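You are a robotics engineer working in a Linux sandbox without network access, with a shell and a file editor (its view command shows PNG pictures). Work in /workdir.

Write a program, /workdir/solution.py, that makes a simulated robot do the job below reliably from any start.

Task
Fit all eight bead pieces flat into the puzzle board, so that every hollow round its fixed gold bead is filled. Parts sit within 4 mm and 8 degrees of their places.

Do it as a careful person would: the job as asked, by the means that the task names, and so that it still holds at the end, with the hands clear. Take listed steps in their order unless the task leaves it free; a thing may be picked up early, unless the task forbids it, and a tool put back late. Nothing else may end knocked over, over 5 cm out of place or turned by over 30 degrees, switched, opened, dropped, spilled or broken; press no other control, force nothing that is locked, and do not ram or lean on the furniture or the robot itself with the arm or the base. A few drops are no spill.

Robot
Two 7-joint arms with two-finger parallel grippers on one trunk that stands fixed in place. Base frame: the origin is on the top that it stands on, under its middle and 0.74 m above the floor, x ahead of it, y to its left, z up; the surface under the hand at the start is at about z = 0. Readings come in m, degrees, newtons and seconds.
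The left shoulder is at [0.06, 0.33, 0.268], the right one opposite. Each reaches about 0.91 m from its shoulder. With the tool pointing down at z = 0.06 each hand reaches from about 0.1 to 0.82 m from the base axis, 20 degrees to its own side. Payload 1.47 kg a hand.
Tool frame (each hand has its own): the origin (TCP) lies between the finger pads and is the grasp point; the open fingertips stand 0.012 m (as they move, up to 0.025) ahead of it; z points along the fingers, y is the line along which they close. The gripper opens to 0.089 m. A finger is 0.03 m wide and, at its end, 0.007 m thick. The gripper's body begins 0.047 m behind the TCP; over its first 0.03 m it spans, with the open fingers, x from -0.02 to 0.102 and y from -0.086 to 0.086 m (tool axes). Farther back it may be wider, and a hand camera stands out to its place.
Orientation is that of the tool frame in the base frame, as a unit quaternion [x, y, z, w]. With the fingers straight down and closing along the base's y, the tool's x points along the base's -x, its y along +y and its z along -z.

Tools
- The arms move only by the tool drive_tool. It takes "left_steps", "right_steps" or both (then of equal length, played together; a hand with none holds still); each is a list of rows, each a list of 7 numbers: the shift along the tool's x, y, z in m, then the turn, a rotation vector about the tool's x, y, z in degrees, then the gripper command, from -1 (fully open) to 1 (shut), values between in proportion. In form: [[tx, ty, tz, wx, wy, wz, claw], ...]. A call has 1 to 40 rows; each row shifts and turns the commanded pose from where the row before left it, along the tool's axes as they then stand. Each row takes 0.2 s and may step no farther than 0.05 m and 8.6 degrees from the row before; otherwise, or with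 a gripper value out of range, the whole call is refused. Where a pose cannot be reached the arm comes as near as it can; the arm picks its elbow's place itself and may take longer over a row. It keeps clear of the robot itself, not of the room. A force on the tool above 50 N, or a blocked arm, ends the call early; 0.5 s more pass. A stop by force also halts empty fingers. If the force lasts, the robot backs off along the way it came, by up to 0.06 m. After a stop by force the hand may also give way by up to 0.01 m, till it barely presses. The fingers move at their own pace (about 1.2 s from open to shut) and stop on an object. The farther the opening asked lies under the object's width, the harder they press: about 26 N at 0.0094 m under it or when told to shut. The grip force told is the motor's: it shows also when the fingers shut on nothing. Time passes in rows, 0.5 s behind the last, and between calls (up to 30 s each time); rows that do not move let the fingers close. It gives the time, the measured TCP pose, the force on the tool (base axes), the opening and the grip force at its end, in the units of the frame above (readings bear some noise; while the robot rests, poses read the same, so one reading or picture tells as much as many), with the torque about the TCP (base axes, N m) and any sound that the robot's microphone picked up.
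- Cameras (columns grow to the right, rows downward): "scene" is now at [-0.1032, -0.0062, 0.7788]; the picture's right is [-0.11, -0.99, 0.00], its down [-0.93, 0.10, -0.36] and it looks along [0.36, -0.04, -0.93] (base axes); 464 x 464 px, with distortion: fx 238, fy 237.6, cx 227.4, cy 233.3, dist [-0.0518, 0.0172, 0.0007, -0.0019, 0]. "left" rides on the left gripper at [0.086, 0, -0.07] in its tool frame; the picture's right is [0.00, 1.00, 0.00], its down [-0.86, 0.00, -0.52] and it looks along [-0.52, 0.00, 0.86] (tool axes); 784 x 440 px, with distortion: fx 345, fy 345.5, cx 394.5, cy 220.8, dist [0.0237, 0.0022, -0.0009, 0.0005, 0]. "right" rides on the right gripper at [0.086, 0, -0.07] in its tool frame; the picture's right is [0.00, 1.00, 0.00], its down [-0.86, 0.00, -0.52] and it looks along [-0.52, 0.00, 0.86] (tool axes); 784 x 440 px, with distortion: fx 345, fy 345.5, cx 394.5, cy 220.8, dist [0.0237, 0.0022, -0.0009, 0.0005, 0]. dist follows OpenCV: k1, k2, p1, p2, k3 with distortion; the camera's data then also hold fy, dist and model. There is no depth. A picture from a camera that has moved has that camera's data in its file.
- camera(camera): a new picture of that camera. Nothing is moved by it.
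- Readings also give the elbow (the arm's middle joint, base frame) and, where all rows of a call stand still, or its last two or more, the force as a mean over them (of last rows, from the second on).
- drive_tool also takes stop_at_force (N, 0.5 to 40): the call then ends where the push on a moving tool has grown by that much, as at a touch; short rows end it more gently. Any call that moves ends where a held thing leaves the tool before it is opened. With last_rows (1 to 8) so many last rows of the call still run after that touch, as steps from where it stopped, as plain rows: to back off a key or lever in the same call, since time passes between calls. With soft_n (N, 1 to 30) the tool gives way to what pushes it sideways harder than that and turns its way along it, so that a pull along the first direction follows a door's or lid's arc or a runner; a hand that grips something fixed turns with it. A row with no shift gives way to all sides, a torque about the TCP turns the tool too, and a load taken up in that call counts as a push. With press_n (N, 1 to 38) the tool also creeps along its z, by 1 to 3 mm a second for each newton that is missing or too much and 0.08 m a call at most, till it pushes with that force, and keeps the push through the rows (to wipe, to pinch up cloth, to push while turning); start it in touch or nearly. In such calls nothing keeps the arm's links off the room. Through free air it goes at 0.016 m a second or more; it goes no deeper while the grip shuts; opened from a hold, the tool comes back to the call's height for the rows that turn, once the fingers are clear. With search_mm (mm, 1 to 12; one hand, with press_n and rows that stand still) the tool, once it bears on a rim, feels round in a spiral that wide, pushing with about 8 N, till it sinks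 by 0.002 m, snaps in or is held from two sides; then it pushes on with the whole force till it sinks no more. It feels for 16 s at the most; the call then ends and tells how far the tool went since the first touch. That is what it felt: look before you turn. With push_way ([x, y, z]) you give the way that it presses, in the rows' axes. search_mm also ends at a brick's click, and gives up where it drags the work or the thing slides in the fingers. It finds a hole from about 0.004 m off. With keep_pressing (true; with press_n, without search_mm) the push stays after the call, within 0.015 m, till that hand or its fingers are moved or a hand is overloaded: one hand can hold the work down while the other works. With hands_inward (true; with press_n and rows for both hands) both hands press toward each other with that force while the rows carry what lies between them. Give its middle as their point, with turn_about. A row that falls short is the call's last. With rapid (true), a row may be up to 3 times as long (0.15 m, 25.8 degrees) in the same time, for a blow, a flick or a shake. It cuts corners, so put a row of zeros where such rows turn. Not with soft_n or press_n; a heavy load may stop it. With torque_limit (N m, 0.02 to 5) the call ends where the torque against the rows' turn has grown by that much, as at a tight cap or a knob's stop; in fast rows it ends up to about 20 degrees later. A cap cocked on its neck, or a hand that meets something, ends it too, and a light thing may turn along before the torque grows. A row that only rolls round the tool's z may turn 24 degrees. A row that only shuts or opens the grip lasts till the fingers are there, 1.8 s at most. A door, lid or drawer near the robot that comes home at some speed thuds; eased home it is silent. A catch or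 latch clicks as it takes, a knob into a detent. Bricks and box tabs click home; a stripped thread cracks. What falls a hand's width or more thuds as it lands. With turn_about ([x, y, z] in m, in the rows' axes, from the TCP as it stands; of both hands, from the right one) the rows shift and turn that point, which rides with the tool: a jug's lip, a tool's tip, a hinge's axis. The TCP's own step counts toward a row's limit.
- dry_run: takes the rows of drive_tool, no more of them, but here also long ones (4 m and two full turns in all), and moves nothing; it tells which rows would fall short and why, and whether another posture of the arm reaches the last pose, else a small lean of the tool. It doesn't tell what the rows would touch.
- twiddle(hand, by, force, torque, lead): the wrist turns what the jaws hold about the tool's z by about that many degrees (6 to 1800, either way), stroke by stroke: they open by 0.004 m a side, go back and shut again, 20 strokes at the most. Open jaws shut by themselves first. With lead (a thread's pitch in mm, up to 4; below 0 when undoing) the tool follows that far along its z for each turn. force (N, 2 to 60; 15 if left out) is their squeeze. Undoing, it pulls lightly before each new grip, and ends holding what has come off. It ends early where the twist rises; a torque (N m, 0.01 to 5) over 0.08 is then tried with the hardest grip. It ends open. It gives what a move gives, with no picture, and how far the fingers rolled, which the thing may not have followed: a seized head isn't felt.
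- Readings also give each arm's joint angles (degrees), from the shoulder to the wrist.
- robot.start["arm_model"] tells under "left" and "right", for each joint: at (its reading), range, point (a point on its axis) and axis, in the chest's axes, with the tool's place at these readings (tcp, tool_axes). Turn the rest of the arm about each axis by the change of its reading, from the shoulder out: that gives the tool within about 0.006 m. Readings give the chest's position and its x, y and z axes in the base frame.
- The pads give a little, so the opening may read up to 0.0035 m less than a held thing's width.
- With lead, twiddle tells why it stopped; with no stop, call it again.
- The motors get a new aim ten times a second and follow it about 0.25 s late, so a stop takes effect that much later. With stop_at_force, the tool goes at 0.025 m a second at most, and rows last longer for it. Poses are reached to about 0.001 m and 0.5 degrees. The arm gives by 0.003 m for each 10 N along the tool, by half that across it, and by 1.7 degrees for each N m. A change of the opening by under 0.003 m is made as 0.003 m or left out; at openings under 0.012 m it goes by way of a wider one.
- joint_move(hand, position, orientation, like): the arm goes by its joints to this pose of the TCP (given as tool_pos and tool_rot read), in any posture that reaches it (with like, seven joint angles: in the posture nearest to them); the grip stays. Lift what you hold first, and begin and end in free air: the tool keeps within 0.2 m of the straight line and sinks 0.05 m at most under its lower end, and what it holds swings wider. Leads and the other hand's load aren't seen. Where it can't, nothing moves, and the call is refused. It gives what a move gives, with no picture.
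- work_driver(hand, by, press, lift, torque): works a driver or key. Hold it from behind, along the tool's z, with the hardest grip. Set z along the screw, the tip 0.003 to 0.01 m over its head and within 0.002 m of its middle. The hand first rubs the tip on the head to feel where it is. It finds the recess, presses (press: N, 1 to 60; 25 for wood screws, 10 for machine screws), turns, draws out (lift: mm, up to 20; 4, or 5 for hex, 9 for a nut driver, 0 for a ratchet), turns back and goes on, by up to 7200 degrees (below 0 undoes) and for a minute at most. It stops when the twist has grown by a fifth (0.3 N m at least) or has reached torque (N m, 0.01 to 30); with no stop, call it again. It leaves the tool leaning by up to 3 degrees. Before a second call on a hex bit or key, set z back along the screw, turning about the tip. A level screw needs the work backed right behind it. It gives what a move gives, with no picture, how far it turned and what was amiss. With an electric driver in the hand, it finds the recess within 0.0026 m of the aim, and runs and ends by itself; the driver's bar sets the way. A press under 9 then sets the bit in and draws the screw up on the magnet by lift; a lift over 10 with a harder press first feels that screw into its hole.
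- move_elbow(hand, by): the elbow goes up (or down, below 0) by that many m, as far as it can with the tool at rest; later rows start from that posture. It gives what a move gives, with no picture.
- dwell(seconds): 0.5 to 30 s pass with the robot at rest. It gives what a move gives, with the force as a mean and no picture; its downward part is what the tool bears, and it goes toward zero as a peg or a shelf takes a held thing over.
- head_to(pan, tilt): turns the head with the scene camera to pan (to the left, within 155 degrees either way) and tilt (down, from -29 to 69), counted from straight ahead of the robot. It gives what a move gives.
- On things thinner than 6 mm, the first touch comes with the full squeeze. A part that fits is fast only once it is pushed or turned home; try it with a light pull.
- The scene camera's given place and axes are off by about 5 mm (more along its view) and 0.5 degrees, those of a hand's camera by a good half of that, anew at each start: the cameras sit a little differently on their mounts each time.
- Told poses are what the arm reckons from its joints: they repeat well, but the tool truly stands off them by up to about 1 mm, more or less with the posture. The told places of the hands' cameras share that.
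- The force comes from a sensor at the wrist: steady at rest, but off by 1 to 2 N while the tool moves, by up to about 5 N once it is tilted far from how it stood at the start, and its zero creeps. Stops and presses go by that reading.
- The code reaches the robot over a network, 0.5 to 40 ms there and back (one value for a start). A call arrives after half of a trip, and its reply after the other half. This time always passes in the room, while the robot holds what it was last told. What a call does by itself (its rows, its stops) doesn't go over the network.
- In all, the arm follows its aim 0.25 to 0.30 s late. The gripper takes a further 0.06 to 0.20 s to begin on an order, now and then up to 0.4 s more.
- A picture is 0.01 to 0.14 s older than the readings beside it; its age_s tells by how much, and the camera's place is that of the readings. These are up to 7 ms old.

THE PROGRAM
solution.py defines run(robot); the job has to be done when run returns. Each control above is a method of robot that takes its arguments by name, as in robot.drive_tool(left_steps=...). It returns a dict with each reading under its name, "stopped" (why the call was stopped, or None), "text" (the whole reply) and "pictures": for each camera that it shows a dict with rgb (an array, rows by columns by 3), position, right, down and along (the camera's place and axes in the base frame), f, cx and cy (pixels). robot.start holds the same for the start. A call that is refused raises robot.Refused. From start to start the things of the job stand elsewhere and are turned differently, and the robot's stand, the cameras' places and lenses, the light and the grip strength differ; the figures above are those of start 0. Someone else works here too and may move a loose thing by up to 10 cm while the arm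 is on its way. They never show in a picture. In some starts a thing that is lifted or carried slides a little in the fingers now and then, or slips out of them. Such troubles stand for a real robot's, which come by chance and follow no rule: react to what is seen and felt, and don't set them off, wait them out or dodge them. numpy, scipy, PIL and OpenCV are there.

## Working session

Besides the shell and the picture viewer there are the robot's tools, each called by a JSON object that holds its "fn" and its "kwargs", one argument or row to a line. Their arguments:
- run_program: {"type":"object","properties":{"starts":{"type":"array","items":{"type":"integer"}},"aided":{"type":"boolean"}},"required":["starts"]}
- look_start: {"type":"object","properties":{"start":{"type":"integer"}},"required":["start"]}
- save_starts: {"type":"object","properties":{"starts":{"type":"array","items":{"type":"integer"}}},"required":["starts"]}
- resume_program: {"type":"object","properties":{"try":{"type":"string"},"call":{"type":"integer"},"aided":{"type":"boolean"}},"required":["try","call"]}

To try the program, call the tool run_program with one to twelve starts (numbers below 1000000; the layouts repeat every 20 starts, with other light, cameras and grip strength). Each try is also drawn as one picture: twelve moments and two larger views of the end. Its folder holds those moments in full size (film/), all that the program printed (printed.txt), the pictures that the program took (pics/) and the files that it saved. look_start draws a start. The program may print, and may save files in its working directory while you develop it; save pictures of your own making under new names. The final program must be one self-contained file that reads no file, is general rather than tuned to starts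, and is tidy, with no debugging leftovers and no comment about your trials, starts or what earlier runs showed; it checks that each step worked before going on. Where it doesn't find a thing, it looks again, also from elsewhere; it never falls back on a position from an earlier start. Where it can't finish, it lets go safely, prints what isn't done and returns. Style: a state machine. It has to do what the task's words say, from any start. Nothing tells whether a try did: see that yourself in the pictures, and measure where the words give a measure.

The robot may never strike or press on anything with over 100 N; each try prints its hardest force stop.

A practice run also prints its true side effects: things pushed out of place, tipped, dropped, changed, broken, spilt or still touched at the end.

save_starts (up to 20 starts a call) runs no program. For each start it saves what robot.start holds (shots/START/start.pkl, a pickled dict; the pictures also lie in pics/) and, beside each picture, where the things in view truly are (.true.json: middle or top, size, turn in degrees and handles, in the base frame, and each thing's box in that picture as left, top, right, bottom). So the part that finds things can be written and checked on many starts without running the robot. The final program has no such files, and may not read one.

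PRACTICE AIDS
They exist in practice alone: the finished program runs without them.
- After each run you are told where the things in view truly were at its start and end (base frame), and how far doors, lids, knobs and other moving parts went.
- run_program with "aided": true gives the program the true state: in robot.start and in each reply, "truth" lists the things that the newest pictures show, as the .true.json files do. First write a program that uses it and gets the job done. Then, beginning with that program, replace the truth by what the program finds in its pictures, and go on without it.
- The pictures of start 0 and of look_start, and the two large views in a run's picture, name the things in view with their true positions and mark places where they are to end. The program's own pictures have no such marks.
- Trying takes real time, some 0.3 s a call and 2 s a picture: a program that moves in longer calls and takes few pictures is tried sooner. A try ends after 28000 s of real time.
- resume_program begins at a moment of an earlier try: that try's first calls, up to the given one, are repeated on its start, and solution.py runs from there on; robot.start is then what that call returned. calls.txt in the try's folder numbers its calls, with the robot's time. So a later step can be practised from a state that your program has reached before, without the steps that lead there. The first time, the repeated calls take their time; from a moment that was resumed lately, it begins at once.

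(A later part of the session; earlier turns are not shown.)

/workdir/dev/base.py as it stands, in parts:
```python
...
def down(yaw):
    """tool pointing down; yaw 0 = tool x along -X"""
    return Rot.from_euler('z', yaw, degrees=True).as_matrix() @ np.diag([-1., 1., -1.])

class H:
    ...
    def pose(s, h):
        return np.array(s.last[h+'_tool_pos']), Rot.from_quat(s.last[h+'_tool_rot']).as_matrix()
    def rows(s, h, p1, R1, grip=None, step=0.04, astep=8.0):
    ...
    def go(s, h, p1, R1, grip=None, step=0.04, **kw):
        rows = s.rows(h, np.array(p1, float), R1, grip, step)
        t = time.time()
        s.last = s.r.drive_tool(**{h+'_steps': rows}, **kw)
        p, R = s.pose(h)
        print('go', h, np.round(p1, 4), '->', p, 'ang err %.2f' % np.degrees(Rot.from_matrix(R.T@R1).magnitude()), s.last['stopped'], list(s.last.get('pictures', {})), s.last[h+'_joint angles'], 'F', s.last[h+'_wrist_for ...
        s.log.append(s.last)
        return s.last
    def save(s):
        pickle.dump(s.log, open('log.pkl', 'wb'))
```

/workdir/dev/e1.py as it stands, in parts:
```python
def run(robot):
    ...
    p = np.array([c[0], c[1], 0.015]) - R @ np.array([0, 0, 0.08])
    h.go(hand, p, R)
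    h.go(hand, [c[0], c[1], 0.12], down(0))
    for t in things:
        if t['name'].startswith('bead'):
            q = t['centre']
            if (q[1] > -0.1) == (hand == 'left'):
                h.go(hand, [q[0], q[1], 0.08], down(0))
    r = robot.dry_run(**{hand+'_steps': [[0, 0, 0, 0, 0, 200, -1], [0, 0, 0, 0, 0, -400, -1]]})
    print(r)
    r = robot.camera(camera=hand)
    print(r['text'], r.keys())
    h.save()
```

View /workdir/runs/002_start8/film.png

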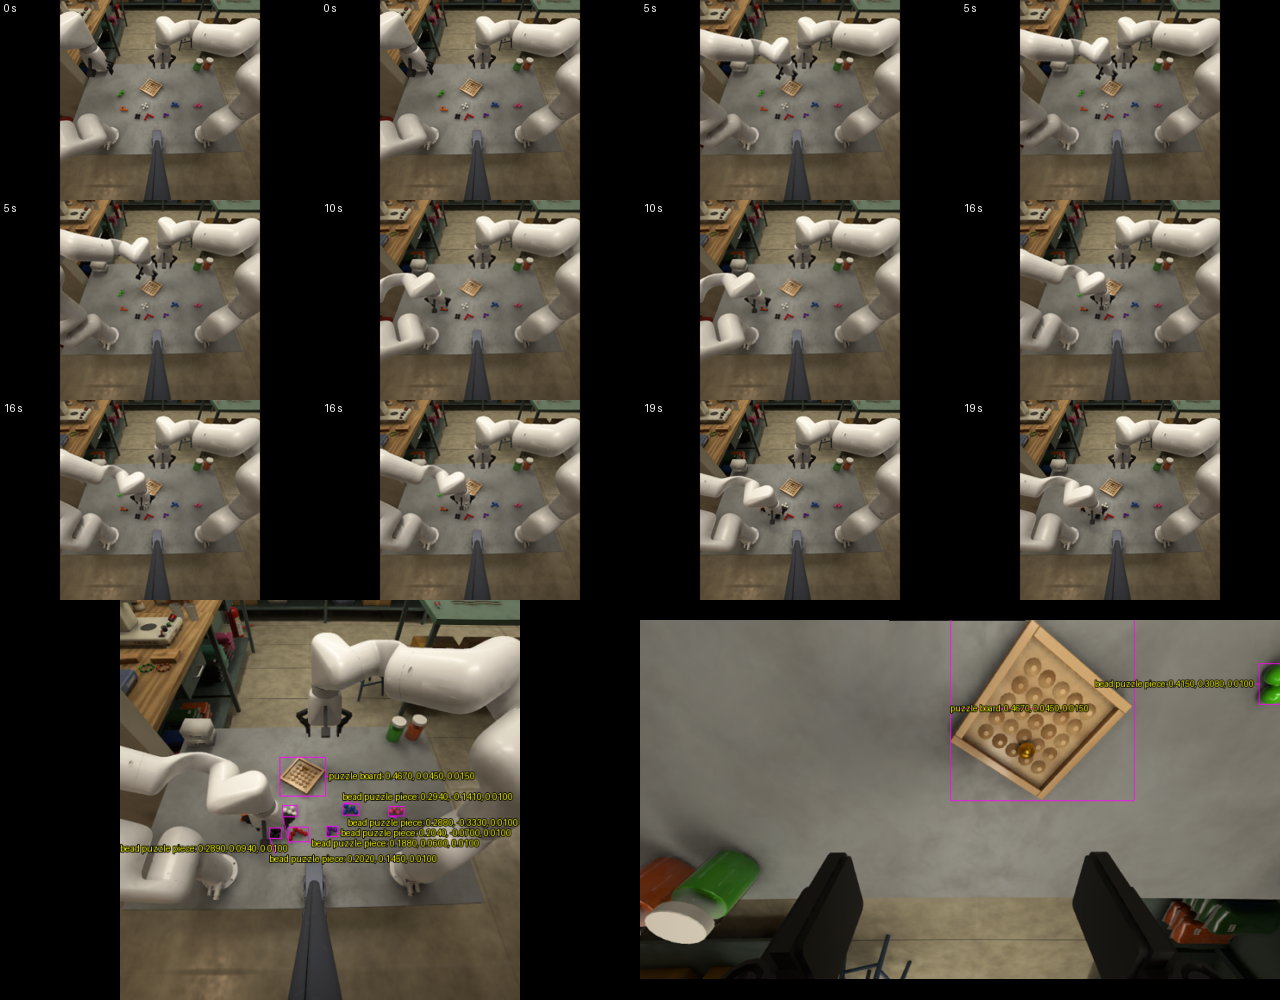

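View /workdir/runs/002_start8/pics/018_left.png

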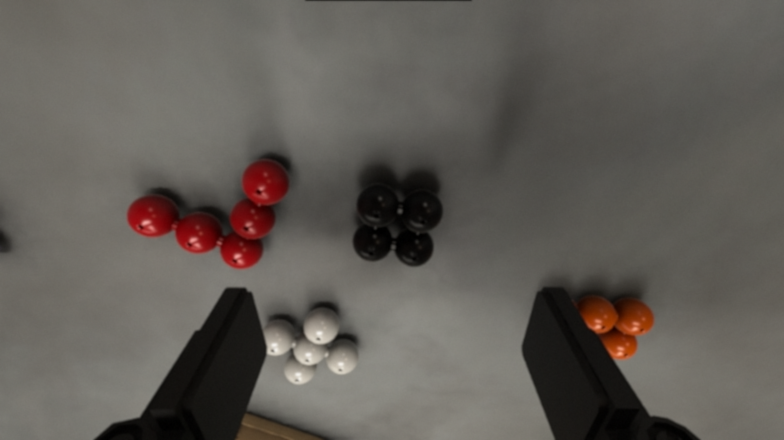

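```bash
cd /workdir; cat > dev/k0.py <<'EOF'
import pickle, numpy as np
from scipy.spatial.transform import Rotation as Rot
np.set_printoptions(precision=4, suppress=True, linewidth=160)
def chain(m, q):
    R=np.eye(3); t=np.zeros(3); P=[];A=[]
    for i in range(7):
        a=np.array(m['axis'][i]); a/=np.linalg.norm(a); p=np.array(m['point'][i])
        P.append(R@p+t); A.append(R@a)
        Ri=Rot.from_rotvec(a*np.radians(q[i]-m['at'][i])).as_matrix()
        t=R@(p-Ri@p)+t; R=R@Ri
    return np.array(P),np.array(A),R@np.array(m['tcp'])+t,R@np.array(m['tool_axes']).T
for s in (0,1):
  st=pickle.load(open(f'shots/{s}/start.pkl','rb'))
  for h in ('left','right'):
    P,A,t,R=chain(st['arm_model'][h],np.zeros(7))
    print(s,h); print(np.hstack([P,A])); print(t); print(R)
for s in range(20):
  st=pickle.load(open(f'shots/{s}/start.pkl','rb'))
  print(s,st['left_tool_pos'],st['right_tool_pos'],st['left_joint angles'],st['right_joint angles'],st['head pan, tilt'], round(st['pictures']['scene']['f']), round(st['pictures']['left']['f']),st['pictures']['left']['rgb'].shape)
log=pickle.load(open('runs/002_start8/log.pkl','rb'))
st=pickle.load(open(f'shots/8/start.pkl','rb'))
for r in log:
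    P,A,t,R=chain(st['arm_model']['left'],r['left_joint angles'])
    print(t+st['chest position']-r['left_tool_pos'], r.get("left joints allow a turn about the tool's z of"))
EOF
python3 dev/k0.py
```

```text
0 left
[[ 0.06    0.33    0.      0.      0.     -1.    ]
 [ 0.06    0.33    0.      0.      1.      0.    ]
 [ 0.0601  0.33    0.2931 -0.0001  0.0001 -1.    ]
 [ 0.1125  0.33    0.293  -0.      1.      0.    ]
 [ 0.0351  0.33    0.6355 -0.      0.     -1.    ]
 [ 0.0351  0.33    0.6355 -0.      1.      0.    ]
 [-0.041   0.33    0.7325 -0.      0.0001 -1.    ]]
[-0.0409  0.3299  0.8823]
[[-1.      0.      0.    ]
 [-0.     -1.     -0.0001]
 [ 0.     -0.0001  1.    ]]
0 right
[[ 0.06   -0.33    0.      0.      0.      1.    ]
 [ 0.06   -0.33    0.      0.      1.      0.    ]
 [ 0.0601 -0.33    0.293  -0.     -0.      1.    ]
 [ 0.1125 -0.3301  0.293  -0.0001  1.      0.    ]
 [ 0.0349 -0.3301  0.6355 -0.0001 -0.      1.    ]
 [ 0.0349 -0.3301  0.6355 -0.0001  1.      0.    ]
 [-0.0411 -0.3301  0.7325 -0.0001 -0.      1.    ]]
[-0.0412 -0.3301  0.8823]
[[-1.      0.     -0.0001]
 [-0.     -1.     -0.    ]
 [-0.0001 -0.      1.    ]]
1 left
[[ 0.06    0.33    0.      0.      0.     -1.    ]
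 [ 0.06    0.33    0.     -0.      1.      0.    ]
 [ 0.06    0.33    0.293  -0.     -0.     -1.    ]
 [ 0.1125  0.33    0.293   0.0001  1.      0.    ]
 [ 0.0349  0.33    0.6356 -0.0001  0.0001 -1.    ]
 [ 0.0349  0.33    0.6356  0.0001  1.      0.    ]
 [-0.041   0.33    0.7326  0.      0.     -1.    ]]
[-0.0411  0.33    0.8824]
[[-1.     -0.     -0.    ]
 [ 0.0001 -1.     -0.    ]
 [-0.     -0.      1.    ]]
1 right
[[ 0.06   -0.33    0.      0.      0.      1.    ]
 [ 0.06   -0.33    0.     -0.0001  1.      0.    ]
 [ 0.06   -0.33    0.293  -0.     -0.      1.    ]
 [ 0.1125 -0.33    0.293  -0.0001  1.      0.    ]
 [ 0.0349 -0.3301  0.6355 -0.     -0.0001  1.    ]
 [ 0.0349 -0.3301  0.6355 -0.      1.      0.    ]
 [-0.0411 -0.33    0.7325  0.0001 -0.0001  1.    ]]
[-0.0411 -0.33    0.8823]
[[-1.      0.0001  0.0001]
 [-0.0001 -1.     -0.0001]
 [ 0.0001 -0.0001  1.    ]]
0 [0.4227, 0.1881, 0.2542] [0.4167, -0.2012, 0.306] [38.2, -16.9, -15.2, 129.3, -4.8, 67.1, -154.5] [80.7, -32.2, -47.7, 122.5, -23.5, 81.2, -138.4] [-6.2, 68.8] 238 345 (440, 784, 3)
1 [0.3776, 0.1037, 0.3265] [0.3807, -0.2624, 0.3447] [44.1, -17.5, -7.3, 118.4, -2.3, 79.0, -142.5] [53.5, -35.1, -29.5, 124.3, -16.5, 87.3, -150.6] [6.6, 62.6] 232 345 (440, 784, 3)
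2 [0.3963, 0.2395, 0.3213] [0.3802, -0.0946, 0.3155] [35.9, -26.9, -16.4, 126.1, -7.4, 79.8, -157.7] [49.5, -16.4, -11.4, 119.1, -3.3, 76.9, -140.8] [1.4, 62.1] 189 345 (440, 784, 3)
3 [0.4868, 0.4199, 0.296] [0.3892, -0.0488, 0.3395] [-51.7, -10.5, 36.6, 114.7, 6.5, 73.9, 162.7] [37.1, -9.1, 3.2, 108.5, 0.4, 80.4, -140.0] [3.3, 63.9] 191 345 (440, 784, 3)
4 [0.4431, 0.1324, 0.2869] [0.4212, -0.1925, 0.2538] [46.4, -9.6, -17.7, 117.1, -3.0, 72.1, -150.2] [81.0, -29.2, -51.2, 129.0, -23.6, 71.8, -138.6] [5.3, 57.6] 195 345 (440, 784, 3)
5 [0.3896, 0.0385, 0.282] [0.4029, -0.3553, 0.3141] [32.5, -7.4, 8.5, 116.0, 1.1, 71.3, -139.5] [-57.7, -37.1, 39.5, 126.9, 22.7, 83.9, 153.1] [-8.8, 61.7] 197 345 (440, 784, 3)
6 [0.4094, 0.2152, 0.3185] [0.4447, -0.1281, 0.2509] [37.4, -22.6, -15.7, 123.4, -6.1, 78.5, -156.0] [41.6, -7.8, -13.3, 121.5, -1.9, 66.1, -151.0] [6.6, 59.9] 189 345 (440, 784, 3)
7 [0.4208, 0.4023, 0.3016] [0.3853, -0.0712, 0.3251] [-30.3, -22.6, 15.8, 126.1, 6.2, 75.7, 162.9] [39.6, -12.4, -1.0, 114.1, -0.1, 78.3, -141.3] [12.2, 57.3] 233 345 (440, 784, 3)
8 [0.3499, 0.3023, 0.3313] [0.4612, -0.0371, 0.2677] [54.9, -46.4, -31.8, 131.0, -22.5, 90.8, -148.6] [27.3, 3.9, 9.1, 105.8, -0.6, 70.3, -143.4] [-0.8, 61.0] 253 345 (440, 784, 3)
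9 [0.4353, 0.3365, 0.2652] [0.4621, -0.0207, 0.2709] [46.3, -26.5, -40.2, 129.8, -17.6, 71.9, -165.2] [28.9, 5.9, 9.1, 102.9, -1.0, 71.3, -141.8] [10.0, 68.8] 200 345 (440, 784, 3)
10 [0.3857, 0.3131, 0.3475] [0.5129, -0.0646, 0.2685] [78.7, -53.3, -44.6, 121.7, -34.9, 99.9, -138.6] [3.8, 10.6, 29.2, 98.7, -5.4, 72.1, -145.8] [-7.6, 59.7] 195 345 (440, 784, 3)
11 [0.3417, 0.1917, 0.3375] [0.4753, -0.119, 0.2613] [52.3, -34.4, -18.7, 128.0, -10.5, 85.1, -142.4] [22.1, -1.9, 4.7, 113.6, 0.2, 68.2, -153.2] [7.0, 62.8] 192 345 (440, 784, 3)
12 [0.462, 0.2672, 0.2445] [0.3871, -0.0554, 0.2964] [34.8, -13.8, -24.0, 127.4, -6.1, 65.4, -166.0] [35.6, -10.0, 4.0, 116.3, 0.8, 73.7, -140.6] [-3.6, 60.8] 209 345 (440, 784, 3)
13 [0.4467, 0.1215, 0.2696] [0.4175, -0.1994, 0.2904] [40.7, -7.4, -11.7, 117.9, -1.6, 69.3, -150.3] [80.1, -31.3, -48.2, 124.6, -23.3, 78.4, -138.7] [-0.5, 55.6] 240 345 (440, 784, 3)
14 [0.3905, 0.0319, 0.2982] [0.4872, -0.4056, 0.2578] [31.5, -6.7, 10.0, 112.7, 1.2, 73.9, -138.9] [-73.0, -15.7, 57.6, 120.3, 14.2, 68.9, 158.4] [-2.6, 67.9] 245 345 (440, 784, 3)
15 [0.3458, 0.1833, 0.3416] [0.4397, -0.1428, 0.282] [52.5, -32.5, -18.4, 126.2, -9.8, 85.1, -142.2] [83.4, -17.6, -50.7, 118.9, -14.2, 73.0, -141.7] [4.3, 60.8] 189 345 (440, 784, 3)
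16 [0.3569, 0.2956, 0.3253] [0.3867, -0.0614, 0.3359] [78.5, -58.1, -41.6, 129.4, -35.1, 99.1, -132.9] [37.7, -10.9, 1.5, 110.9, 0.3, 80.0, -140.8] [8.2, 63.3] 187 345 (440, 784, 3)
17 [0.3988, 0.235, 0.3007] [0.3817, -0.086, 0.3235] [81.3, -42.8, -47.7, 127.1, -30.2, 85.4, -134.8] [45.5, -14.7, -7.1, 116.4, -2.0, 78.3, -141.2] [-4.4, 60.5] 207 345 (440, 784, 3)
18 [0.4202, 0.1941, 0.2808] [0.3727, -0.1197, 0.344] [38.5, -18.7, -15.5, 126.4, -5.3, 71.8, -154.7] [61.0, -21.5, -21.9, 117.5, -8.0, 82.6, -138.5] [5.2, 62.4] 202 345 (440, 784, 3)
19 [0.4375, 0.1511, 0.2518] [0.4993, -0.2751, 0.2533] [39.5, -11.1, -13.2, 124.5, -2.8, 66.3, -152.4] [80.3, -17.0, -66.8, 118.8, -16.8, 69.0, -159.4] [7.3, 62.0] 187 345 (440, 784, 3)
[-0.0005 -0.0001 -0.0002] [40.0, -350.0]
[0.0006 0.0003 0.0005] [40.0, -350.0]
[ 0.0005 -0.0004  0.0007] [40.0, -350.0]
[ 0.0005 -0.0005  0.0007] [40.0, -350.0]
[ 0.0005 -0.0005  0.0007] [40.0, -350.0]
[0.0003 0.0002 0.0002] [0.0, -350.0]
[0.0003 0.0002 0.0002] [0.0, -350.0]
[0.0003 0.0002 0.0002] [0.0, -350.0]
[0.0001 0.     0.0001] [70.0, -360.0]
[-0.0002 -0.0003  0.0003] [40.0, -350.0]
[ 0.0001  0.0002 -0.0001] [90.0, -310.0]
[ 0.0003 -0.0005  0.0004] [60.0, -220.0]
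[-0.0002  0.      0.0001] [90.0, -330.0]
```

```bash
cd /workdir; cat > dev/e2.py <<'EOF'
L1 = np.array([0.0525, 0.293]); L2 = np.array([-0.0776, 0.3425])
def planar(hand, p, yaw):
    sg = 1 if hand == 'left' else -1
    d = np.array(p[:2]) - [0.06, 0.33*sg]
    az = np.degrees(np.arctan2(d[1], d[0]))
    w = np.array([np.hypot(*d) - 0.076, p[2] + 0.2468 - 0.268])
    a, b, c = np.hypot(*L1), np.hypot(*L2), np.hypot(*w)
    rel = np.degrees(np.arccos((c*c - a*a - b*b)/(2*a*b)))
    a1, a2 = np.degrees(np.arctan2(*L1)), np.degrees(np.arctan2(*L2))
    q2 = np.degrees(np.arctan2(*w) - np.arccos((a*a + c*c - b*b)/(2*a*c))) - a1
    q4 = rel + a1 - a2
    q7 = (sg*(yaw + 180 - az) + 180) % 360 - 180
    return [-sg*az, q2, 0, q4, 0, 180 - q2 - q4, q7]

def jm(h, hand, p, yaw, R=None):
    q = planar(hand, p, yaw)
    R = down(yaw) if R is None else R
    t = time.time()
    try:
        h.last = h.r.joint_move(hand=hand, position=[float(v) for v in p], orientation=Rot.from_matrix(R).as_quat().tolist(), like=[float(v) for v in q])
    except h.r.Refused as e:
        print('refused', hand, p, yaw, e); return
    pp, RR = h.pose(hand)
    print('jm', hand, np.round(p, 4), yaw, '->', pp, 'ang %.2f' % np.degrees(Rot.from_matrix(RR.T@R).magnitude()), np.round(q), h.last[hand+'_joint angles'], h.last['stopped'], h.last['time_s'], 'real %.1f' % (time.time()-t))

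def snap(h, cam):
    t = time.time()
    r = h.r.camera(camera=cam)
    h.log.append((cam, r['pictures'][cam], dict(h.last, pictures=None)))
    print('snap', cam, r['text'], 'real %.1f' % (time.time()-t))

def run(robot):
    h = H(robot)
    things = robot.start['truth']
    b = [t for t in things if t['name'] == 'puzzle board'][0]
    c = np.array(b['centre'])
    jm(h, 'right', [0.30, -0.45, 0.32], 0)
    jm(h, 'left', [0.30, 0.45, 0.32], 0)
    snap(h, 'scene')
    hand = 'left'
    yaw = (b['yaw'] + 45) % 90 - 45 + 90
    jm(h, hand, [c[0], c[1], 0.2], yaw); snap(h, hand)
    for z, back in [(0.12, 0.0), (0.08, 0.0), (0.06, 0.0)]:
        R = down(yaw)
        r = h.go(hand, [c[0]+R[0,0]*back, c[1]+R[1,0]*back, z], R); snap(h, hand)
    R = down(yaw) @ Rot.from_euler('y', 31, degrees=True).as_matrix()
    p = np.array([c[0], c[1], 0.17]) - R @ np.array([0.086, 0, -0.07])
    h.go(hand, p, R); snap(h, hand)
    R = down(yaw) @ Rot.from_euler('y', -25, degrees=True).as_matrix()
    p = np.array([c[0], c[1], 0.015]) - R @ np.array([0, 0, 0.08])
    h.go(hand, p, R); snap(h, hand)
    h.go(hand, [c[0], c[1], 0.25], down(yaw))
    # look at the mast
    R = down(-90) @ Rot.from_euler('y', -35, degrees=True).as_matrix()
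    R = Rot.from_euler('z', -120, degrees=True).as_matrix() @ down(0) @ Rot.from_euler('y', -40, degrees=True).as_matrix()
    jm(h, hand, [0.25, 0.15, 0.25], -120, R); snap(h, hand)
    R = Rot.from_euler('z', -180, degrees=True).as_matrix() @ down(0) @ Rot.from_euler('y', -40, degrees=True).as_matrix()
    jm(h, hand, [0.35, 0.0, 0.25], 180, R); snap(h, hand)
    for pan in (70, -70):
        robot.head_to(pan=pan, tilt=35); snap(h, 'scene')
    h.save()
EOF
cat dev/base.py dev/e2.py > solution.py
```

```text
(no output)
```

{"fn": "run_program", "kwargs": {
  "starts": [8],
  "aided": true
}}

```text
start 8: the program ran to its end; ended at 38 s after 24 calls; force stops 0; side effects: none; picture: runs/003_start8/film.png
truly, at the start (base frame, m): puzzle board middle [0.467, 0.045, 0.015], turned -124.0 degrees; bead puzzle piece middle [0.188, 0.06, 0.01], turned -117.0 degrees; bead puzzle piece middle [0.269, 0.255, 0.01], turned 86.0 degrees; bead puzzle piece middle [0.294, -0.141, 0.01], turned 27.0 degrees; bead puzzle piece middle [0.415, 0.308, 0.01], turned -162.0 degrees; bead puzzle piece middle [0.289, 0.094, 0.01], turned -115.0 degrees; bead puzzle piece middle [0.204, -0.07, 0.01], turned 166.0 degrees; bead puzzle piece middle [0.288, -0.333, 0.01], turned 124.0 degrees; bead puzzle piece middle [0.202, 0.145, 0.01], turned 172.0 degrees
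truly, at the end (base frame, m): puzzle board middle [0.467, 0.045, 0.015], turned -124.0 degrees; bead puzzle piece middle [0.188, 0.06, 0.01], turned -117.0 degrees; bead puzzle piece middle [0.269, 0.255, 0.01], turned 86.0 degrees; bead puzzle piece middle [0.294, -0.141, 0.01], turned 27.0 degrees; bead puzzle piece middle [0.289, 0.094, 0.01], turned -115.0 degrees; bead puzzle piece middle [0.204, -0.07, 0.01], turned 166.0 degrees; bead puzzle piece middle [0.288, -0.333, 0.01], turned 124.0 degrees; bead puzzle piece middle [0.202, 0.145, 0.01], turned 172.0 degrees
jm right [ 0.3  -0.45  0.32] 0 -> [ 0.3003 -0.4503  0.3195] ang 0.20 [-27. -42.   0. 137.   0.  85. 153.] [-28.3, -41.8, 1.2, 137.2, 0.7, 84.5, 152.4] None 6.6 real 5.1
jm left [0.3  0.45 0.32] 0 -> [0.3003 0.4497 0.3204] ang 0.16 [-27. -42.   0. 137.   0.  85. 153.] [-28.5, -41.7, 1.3, 137.0, 0.9, 84.7, 152.5] None 13.2 real 4.6
snap scene taken real 0.6
jm left [0.467 0.045 0.2  ] 56.0 -> [0.4668 0.0448 0.1998] ang 0.13 [ 35.   7.   0. 114.   0.  60. -89.] [32.8, 6.7, 2.3, 113.7, -0.2, 59.6, -89.0] None 18.8 real 3.4
snap left taken real 0.7
go left [0.467 0.045 0.12 ] -> [0.4674 0.045  0.1204] ang err 0.13 None [] [32.5, 12.9, 2.6, 119.6, -0.9, 47.5, -88.4] F [-0.1, 0.0, 0.0] gap 0.0888 0.0 t 19.8 real 0.7
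snap left taken real 0.5
go left [0.467 0.045 0.08 ] -> [0.4677 0.045  0.0801] ang err 0.13 None [] [32.3, 17.2, 2.8, 121.4, -1.4, 41.5, -88.0] F [0.0, 0.1, 0.0] gap 0.0888 0.1 t 20.8 real 0.7
snap left taken real 0.5
go left [0.467 0.045 0.06 ] -> [0.4661 0.0455 0.0592] ang err 0.13 None [] [32.2, 19.5, 2.9, 122.2, -1.7, 38.4, -87.7] F [0.2, -0.2, 0.0] gap 0.0888 0.0 t 21.6 real 0.5
snap left taken real 0.5
go left [0.4881 0.0762 0.0657] -> [0.4882 0.0756 0.0654] ang err 0.35 None [] [9.7, 25.3, 10.7, 114.8, 32.4, 53.4, -127.3] F [-0.5, -0.5, -0.1] gap 0.0888 0.0 t 23.2 real 1.1
snap left taken real 0.6
go left [0.4481 0.017  0.0875] -> [0.4493 0.0173 0.0882] ang err 0.23 None [] [49.9, 21.1, -2.2, 115.0, -29.3, 54.2, -56.5] F [0.3, 0.3, 0.1] gap 0.0888 0.1 t 25.6 real 1.5
snap left taken real 0.9
go left [0.467 0.045 0.25 ] -> [0.4659 0.0446 0.2505] ang err 0.26 None [] [36.2, 4.4, -1.1, 108.0, 0.0, 67.7, -89.0] F [0.2, 0.1, 0.1] gap 0.0888 0.0 t 27.2 real 1.1
jm left [0.25 0.15 0.25] -120 -> [0.2493 0.1501 0.25  ] ang 0.15 [ 43. -44.   0. 150.   0.  74. 103.] [44.7, -46.1, -28.5, 154.8, 20.8, 72.7, 77.5] None 31.2 real 2.8
snap left taken real 1.4
jm left [0.35 0.   0.25] 180 -> [ 0.3503 -0.0004  0.2499] ang 0.12 [ 49.  -7.   0. 121.   0.  66.  49.] [16.0, 20.4, 23.8, 92.1, 17.0, 100.4, 38.9] None 33.3 real 1.3
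snap left taken real 1.1
snap scene taken real 0.6
snap scene taken real 0.7
```

```bash
cd /workdir; ls runs/003_start8/pics/*.png; python3 -c "
import pickle,cv2,numpy as np
L=[x for x in pickle.load(open('runs/003_start8/log.pkl','rb')) if isinstance(x,tuple)]
im=[cv2.cvtColor(x[1]['rgb'],cv2.COLOR_RGB2BGR) for x in L]
z=lambda i:cv2.resize(i[0:440,150:640],None,fx=1.6,fy=1.6,interpolation=cv2.INTER_CUBIC)
cv2.imwrite('viz/a.png',np.vstack([np.hstack([z(im[3]),z(im[4])]),np.hstack([z(im[5]),z(im[6])])]))
top=np.hstack([im[7],im[8]]); bot=np.hstack([im[0],im[9],im[10]]); bot=np.pad(bot,((0,0),(0,top.shape[1]-bot.shape[1]),(0,0)))
cv2.imwrite('viz/b.png',np.vstack([top,bot]))
"
```

```text
runs/003_start8/pics/000_left.png
runs/003_start8/pics/000_right.png
runs/003_start8/pics/000_scene.png
runs/003_start8/pics/005_scene.png
runs/003_start8/pics/008_left.png
runs/003_start8/pics/010_left.png
runs/003_start8/pics/012_left.png
runs/003_start8/pics/014_left.png
runs/003_start8/pics/016_left.png
runs/003_start8/pics/019_left.png
runs/003_start8/pics/023_left.png
runs/003_start8/pics/025_left.png
runs/003_start8/pics/027_scene.png
runs/003_start8/pics/029_scene.png
```

View /workdir/viz/a.png

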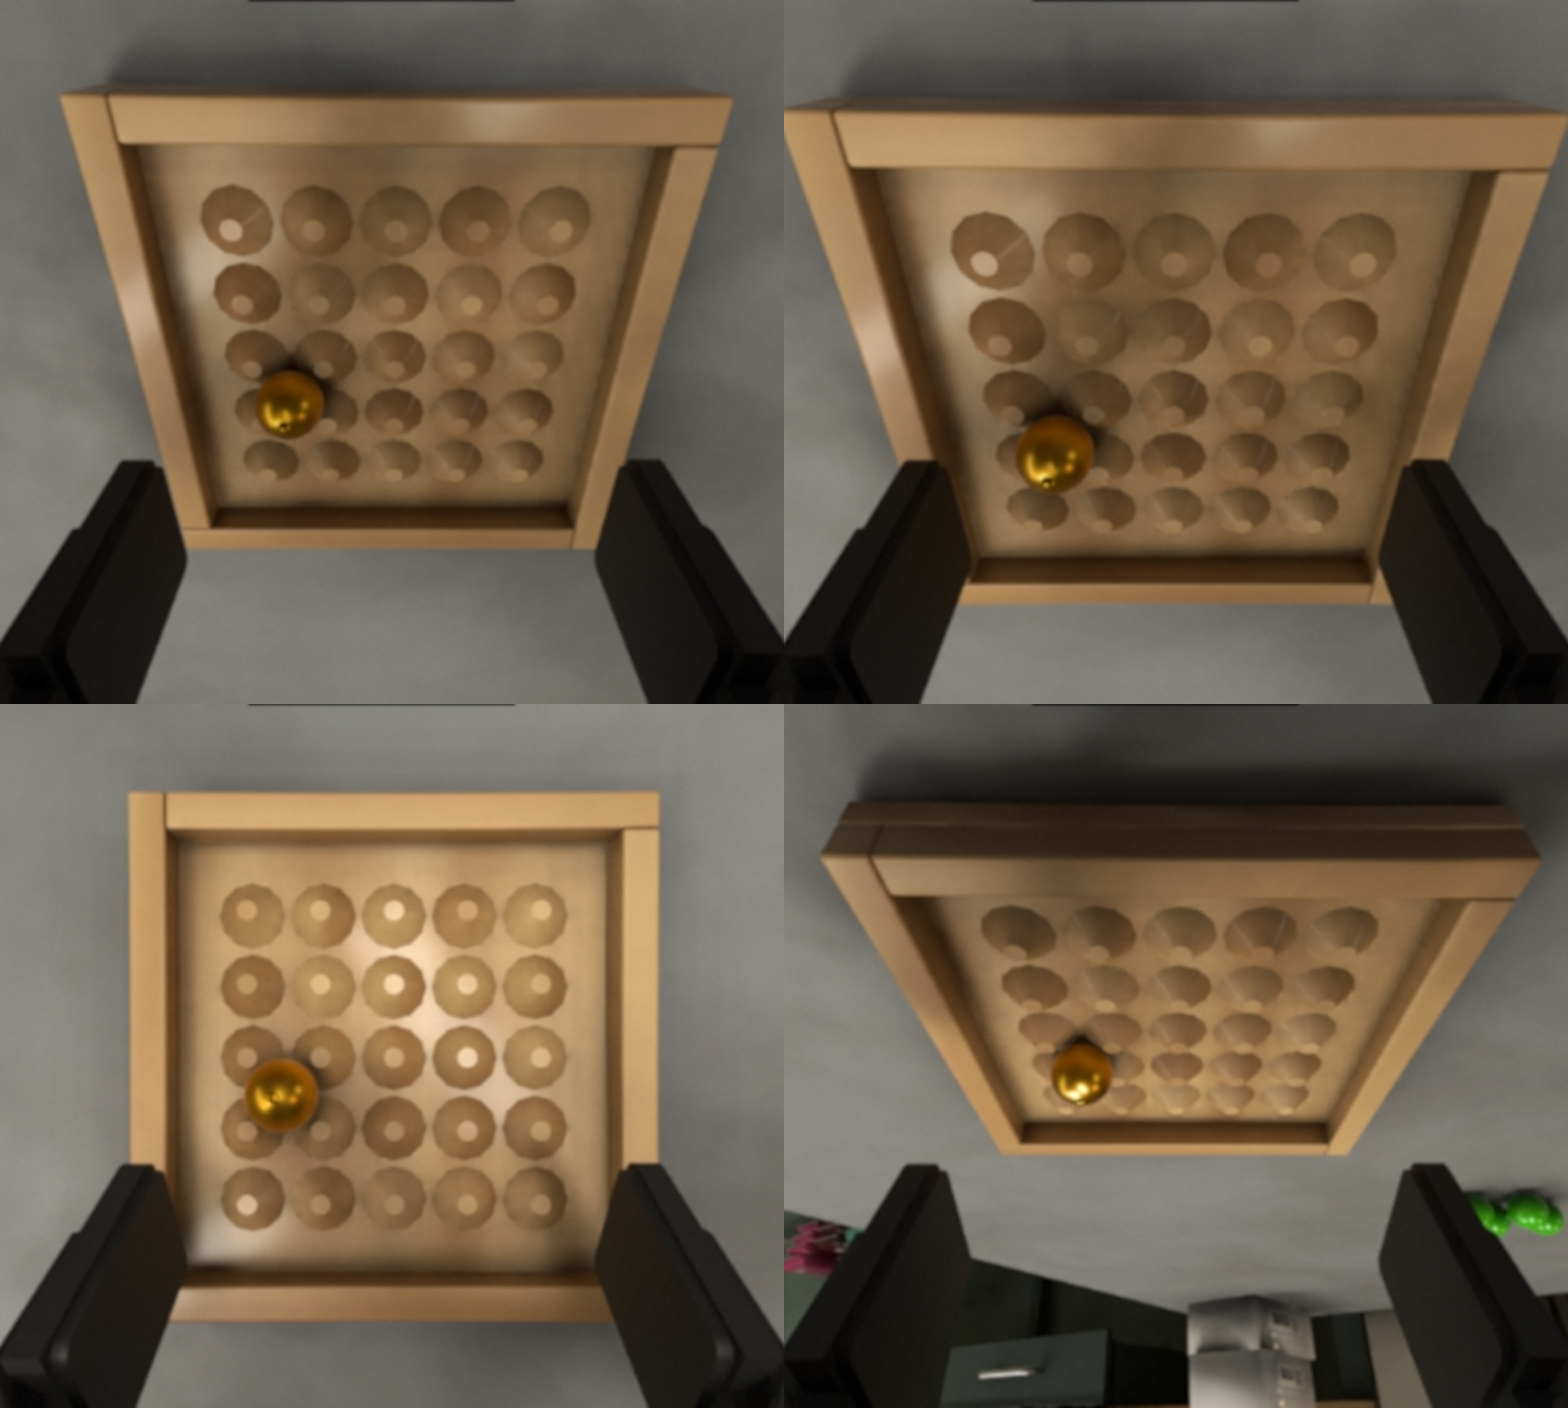

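View /workdir/viz/b.png

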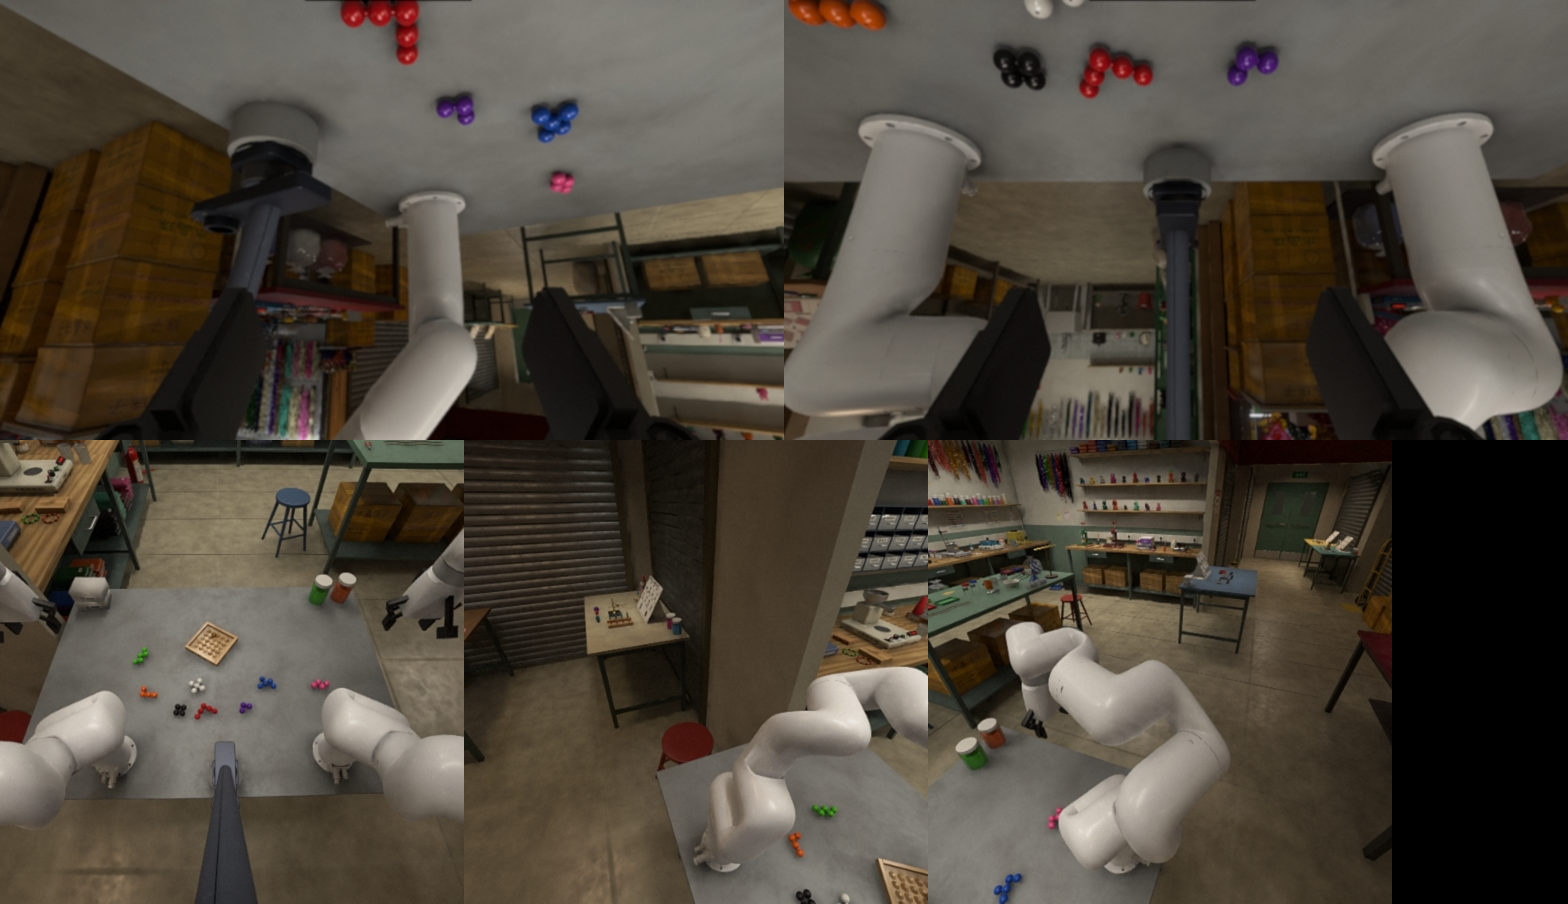

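```bash
cd /workdir; cat > dev/cam.py <<'EOF'
import numpy as np, cv2, pickle, json
np.set_printoptions(precision=4, suppress=True, linewidth=160)
def proj(p, X):
    R=np.array([p['right'],p['down'],p['along']]); c=(X-p['position'])@R.T
    x=c[...,0]/c[...,2]; y=c[...,1]/c[...,2]; k1,k2,p1,p2,k3=p['dist']; r2=x*x+y*y
    g=1+k1*r2+k2*r2*r2+k3*r2**3
    xd=x*g+2*p1*x*y+p2*(r2+2*x*x); yd=y*g+p1*(r2+2*y*y)+2*p2*x*y
    return np.stack([p['f']*xd+p['cx'],p['fy']*yd+p['cy']],-1)
def rect(p,c,yaw,half,n,z):
    u=np.linspace(-half,half,n); U,V=np.meshgrid(u,-u); a=np.radians(yaw)
    X=np.stack([c[0]+U*np.cos(a)-V*np.sin(a),c[1]+U*np.sin(a)+V*np.cos(a),U*0+z],-1)
    m=proj(p,X).astype(np.float32)
    return cv2.remap(p['rgb'],m[...,0],m[...,1],cv2.INTER_CUBIC)
EOF
cat > dev/t1.py <<'EOF'
from cam import *
cols=[]
for s in range(20):
    st=pickle.load(open(f'../shots/{s}/start.pkl','rb')); T=json.load(open(f'../shots/{s}/pics/000_scene.true.json'))['things']
    t=[rect(st['pictures']['scene'],x['centre'],x['yaw'],0.08 if i==0 else 0.05,76,0.02 if i==0 else 0.01) for i,x in enumerate(T) if 'puzzle' in x['name']]
    while len(t)<9:t.append(t[0]*0)
    cols.append(np.vstack(t))
cv2.imwrite('../viz/a.png',np.hstack(cols)[...,::-1])
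EOF
cd dev; python3 t1.py
```

```text
(no output)
```

View /workdir/viz/a.png

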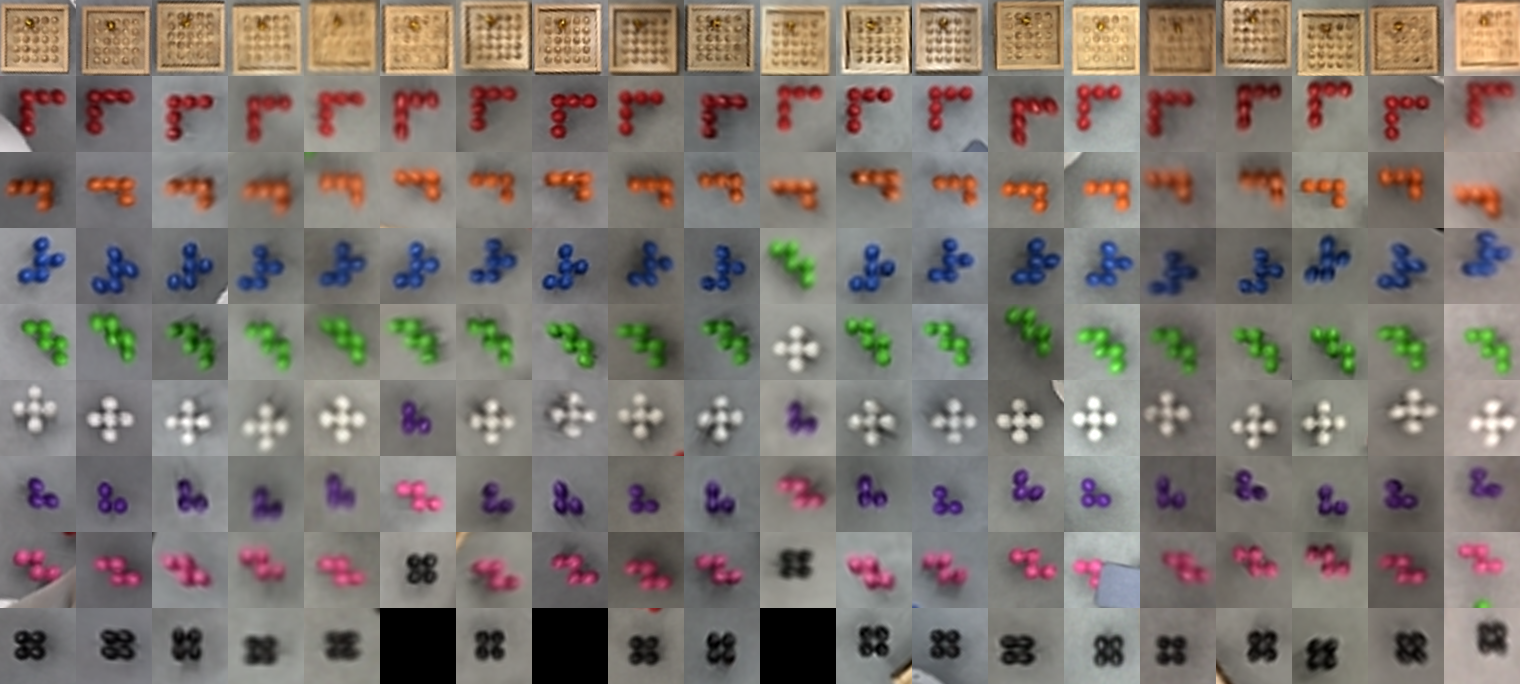

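```bash
cd /workdir/dev; cat > t2.py <<'EOF'
import itertools
S={'r':[(0,2),(1,2),(2,2),(0,1),(0,0)],'o':[(0,1),(1,1),(2,1),(2,0)],'b':[(1,2),(1,1),(2,1),(1,0),(0,0)],'g':[(0,2),(1,2),(1,1),(2,1),(2,0)],'w':[(1,0),(0,1),(1,1),(2,1),(1,2)],'u':[(0,1),(0,0),(1,0)],'p':[(0,1),(1,1),(1,0),(2,0)],'k':[(0,0),(0,1),(1,0),(1,1)]}
def rots(c):
    o=set()
    for k in range(4):
        c=[(-y,x) for x,y in c]; m=min(c); o.add(tuple(sorted((x-m[0],y-m[1]) for x,y in c)))
    return o
def solve(free,left,R):
    if not left: yield {}; return
    a=min(free)
    for n in left:
        for r in R[n]:
            c={(a[0]+x,a[1]+y) for x,y in r}
            if c<=free:
                for s in solve(free-c,[m for m in left if m!=n],R): yield {n:c,**s}
for fl in itertools.product((0,1),repeat=3):
    R={n:rots([(-x,y) for x,y in c] if n in 'obp' and fl['obp'.index(n)] else c) for n,c in S.items()}
    sols=list(solve({(x,y) for x in range(6) for y in range(6)}-{(2,4)},list(S),R))
    print('flip o,b,p',fl,len(sols))
    for y in range(5,-1,-1):
        if sols: print('   '.join(' '.join(next((n for n in s if (x,y) in s[n]),'*') for x in range(6)) for s in sols))
EOF
python3 t2.py
```

```text
flip o,b,p (0, 0, 0) 1
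r r r o o o
r b * g g o
r b b w g g
b b w w w g
u p p w k k
u u p p k k
flip o,b,p (0, 0, 1) 0
flip o,b,p (0, 1, 0) 0
flip o,b,p (0, 1, 1) 0
flip o,b,p (1, 0, 0) 0
flip o,b,p (1, 0, 1) 0
flip o,b,p (1, 1, 0) 0
flip o,b,p (1, 1, 1) 0
```

```bash
cd /workdir; sed -n '1,/^def run/p' dev/e2.py | head -n -1 >> dev/base.py; cat > dev/e3.py <<'EOF'
def raw(h, hand, rows, **kw):
    h.last = h.r.drive_tool(**{hand+'_steps': rows}, **kw); r = h.last
    print('raw', rows[0], len(rows), kw, r[hand+'_tool_pos'], r[hand+'_tool_rot'], 'F', r[hand+'_wrist_force'], 'gap', r[hand+'_finger_gap'], r[hand+'_gripper_force'], r['stopped'], r['time_s'])
    return r
def run(robot):
    h = H(robot)
    things = robot.start['truth']
    jm(h, 'right', [0.30, -0.45, 0.32], 0)
    hand = 'left'
    jm(h, hand, [0.33, 0.17, 0.1], 90)
    for i in range(2): raw(h, hand, [[0,0,0,0,0,0,-1]])
    for i in range(5): raw(h, hand, [[0.0005,0,0,0,0,0,-1]])
    for i in range(5): raw(h, hand, [[-0.0005,0,0,0,0,0,-1]])
    for i in range(3): raw(h, hand, [[0,0.0005,0,0,0,0,-1]])
    for i in range(3): raw(h, hand, [[0,-0.0005,0,0,0,0,-1]])
    raw(h, hand, [[0,0,0.04,0,0,0,-1]])
    for i in range(2): raw(h, hand, [[0,0,0,0,0,0,-1]])
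    for g in (-1, -0.6, -0.3, 0, 0.3, 0.55, 1):
        h.go(hand, [0.33, 0.17, 0.035], down(90))
        h.grip[hand] = g
        raw(h, hand, [[0,0,0,0,0,0,g]]); snap(h, hand)
        r = raw(h, hand, [[0,0,0.001,0,0,0,g]]*30, stop_at_force=3)
        if g == -1: print(r['text'])
        raw(h, hand, [[0,0,0,0,0,0,g]]*3)
        raw(h, hand, [[0,0,-0.001,0,0,0,g]])
        raw(h, hand, [[0,0,-0.01,0,0,0,g]])
    h.save()
EOF
cat dev/base.py dev/e3.py > solution.py
```

```text
(no output)
```

{"fn": "run_program", "kwargs": {
  "starts": [8]
}}

```text
start 8: the program crashed; ended at 0 s after 0 calls; force stops 0; side effects: none; picture: runs/004_start8/film.png
truly, at the start (base frame, m): puzzle board middle [0.467, 0.045, 0.015], turned -124.0 degrees; bead puzzle piece middle [0.188, 0.06, 0.01], turned -117.0 degrees; bead puzzle piece middle [0.269, 0.255, 0.01], turned 86.0 degrees; bead puzzle piece middle [0.294, -0.141, 0.01], turned 27.0 degrees; bead puzzle piece middle [0.415, 0.308, 0.01], turned -162.0 degrees; bead puzzle piece middle [0.289, 0.094, 0.01], turned -115.0 degrees; bead puzzle piece middle [0.204, -0.07, 0.01], turned 166.0 degrees; bead puzzle piece middle [0.288, -0.333, 0.01], turned 124.0 degrees; bead puzzle piece middle [0.202, 0.145, 0.01], turned 172.0 degrees
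truly, at the end (base frame, m): puzzle board middle [0.467, 0.045, 0.015], turned -124.0 degrees; bead puzzle piece middle [0.188, 0.06, 0.01], turned -117.0 degrees; bead puzzle piece middle [0.269, 0.255, 0.01], turned 86.0 degrees; bead puzzle piece middle [0.294, -0.141, 0.01], turned 27.0 degrees; bead puzzle piece middle [0.415, 0.308, 0.01], turned -162.0 degrees; bead puzzle piece middle [0.289, 0.094, 0.01], turned -115.0 degrees; bead puzzle piece middle [0.204, -0.07, 0.01], turned 166.0 degrees; bead puzzle piece middle [0.288, -0.333, 0.01], turned 124.0 degrees; bead puzzle piece middle [0.202, 0.145, 0.01], turned 172.0 degrees
Traceback (most recent call last):
  File "solution.py", line 71, in run
    things = robot.start['truth']
             ~~~~~~~~~~~^^^^^^^^^
KeyError: 'truth'
```

```bash
cd /workdir; cat runs/004*/printed.txt | grep -v '^snap' | cut -c1-230 | sed 's/\[0, 0, 0, 0, 0, 0,/[z/; s/, 0, 0, 0,/,/'
```

```text
Traceback (most recent call last):
  File "solution.py", line 71, in run
    things = robot.start['truth']
             ~~~~~~~~~~~^^^^^^^^^
KeyError: 'truth'
```

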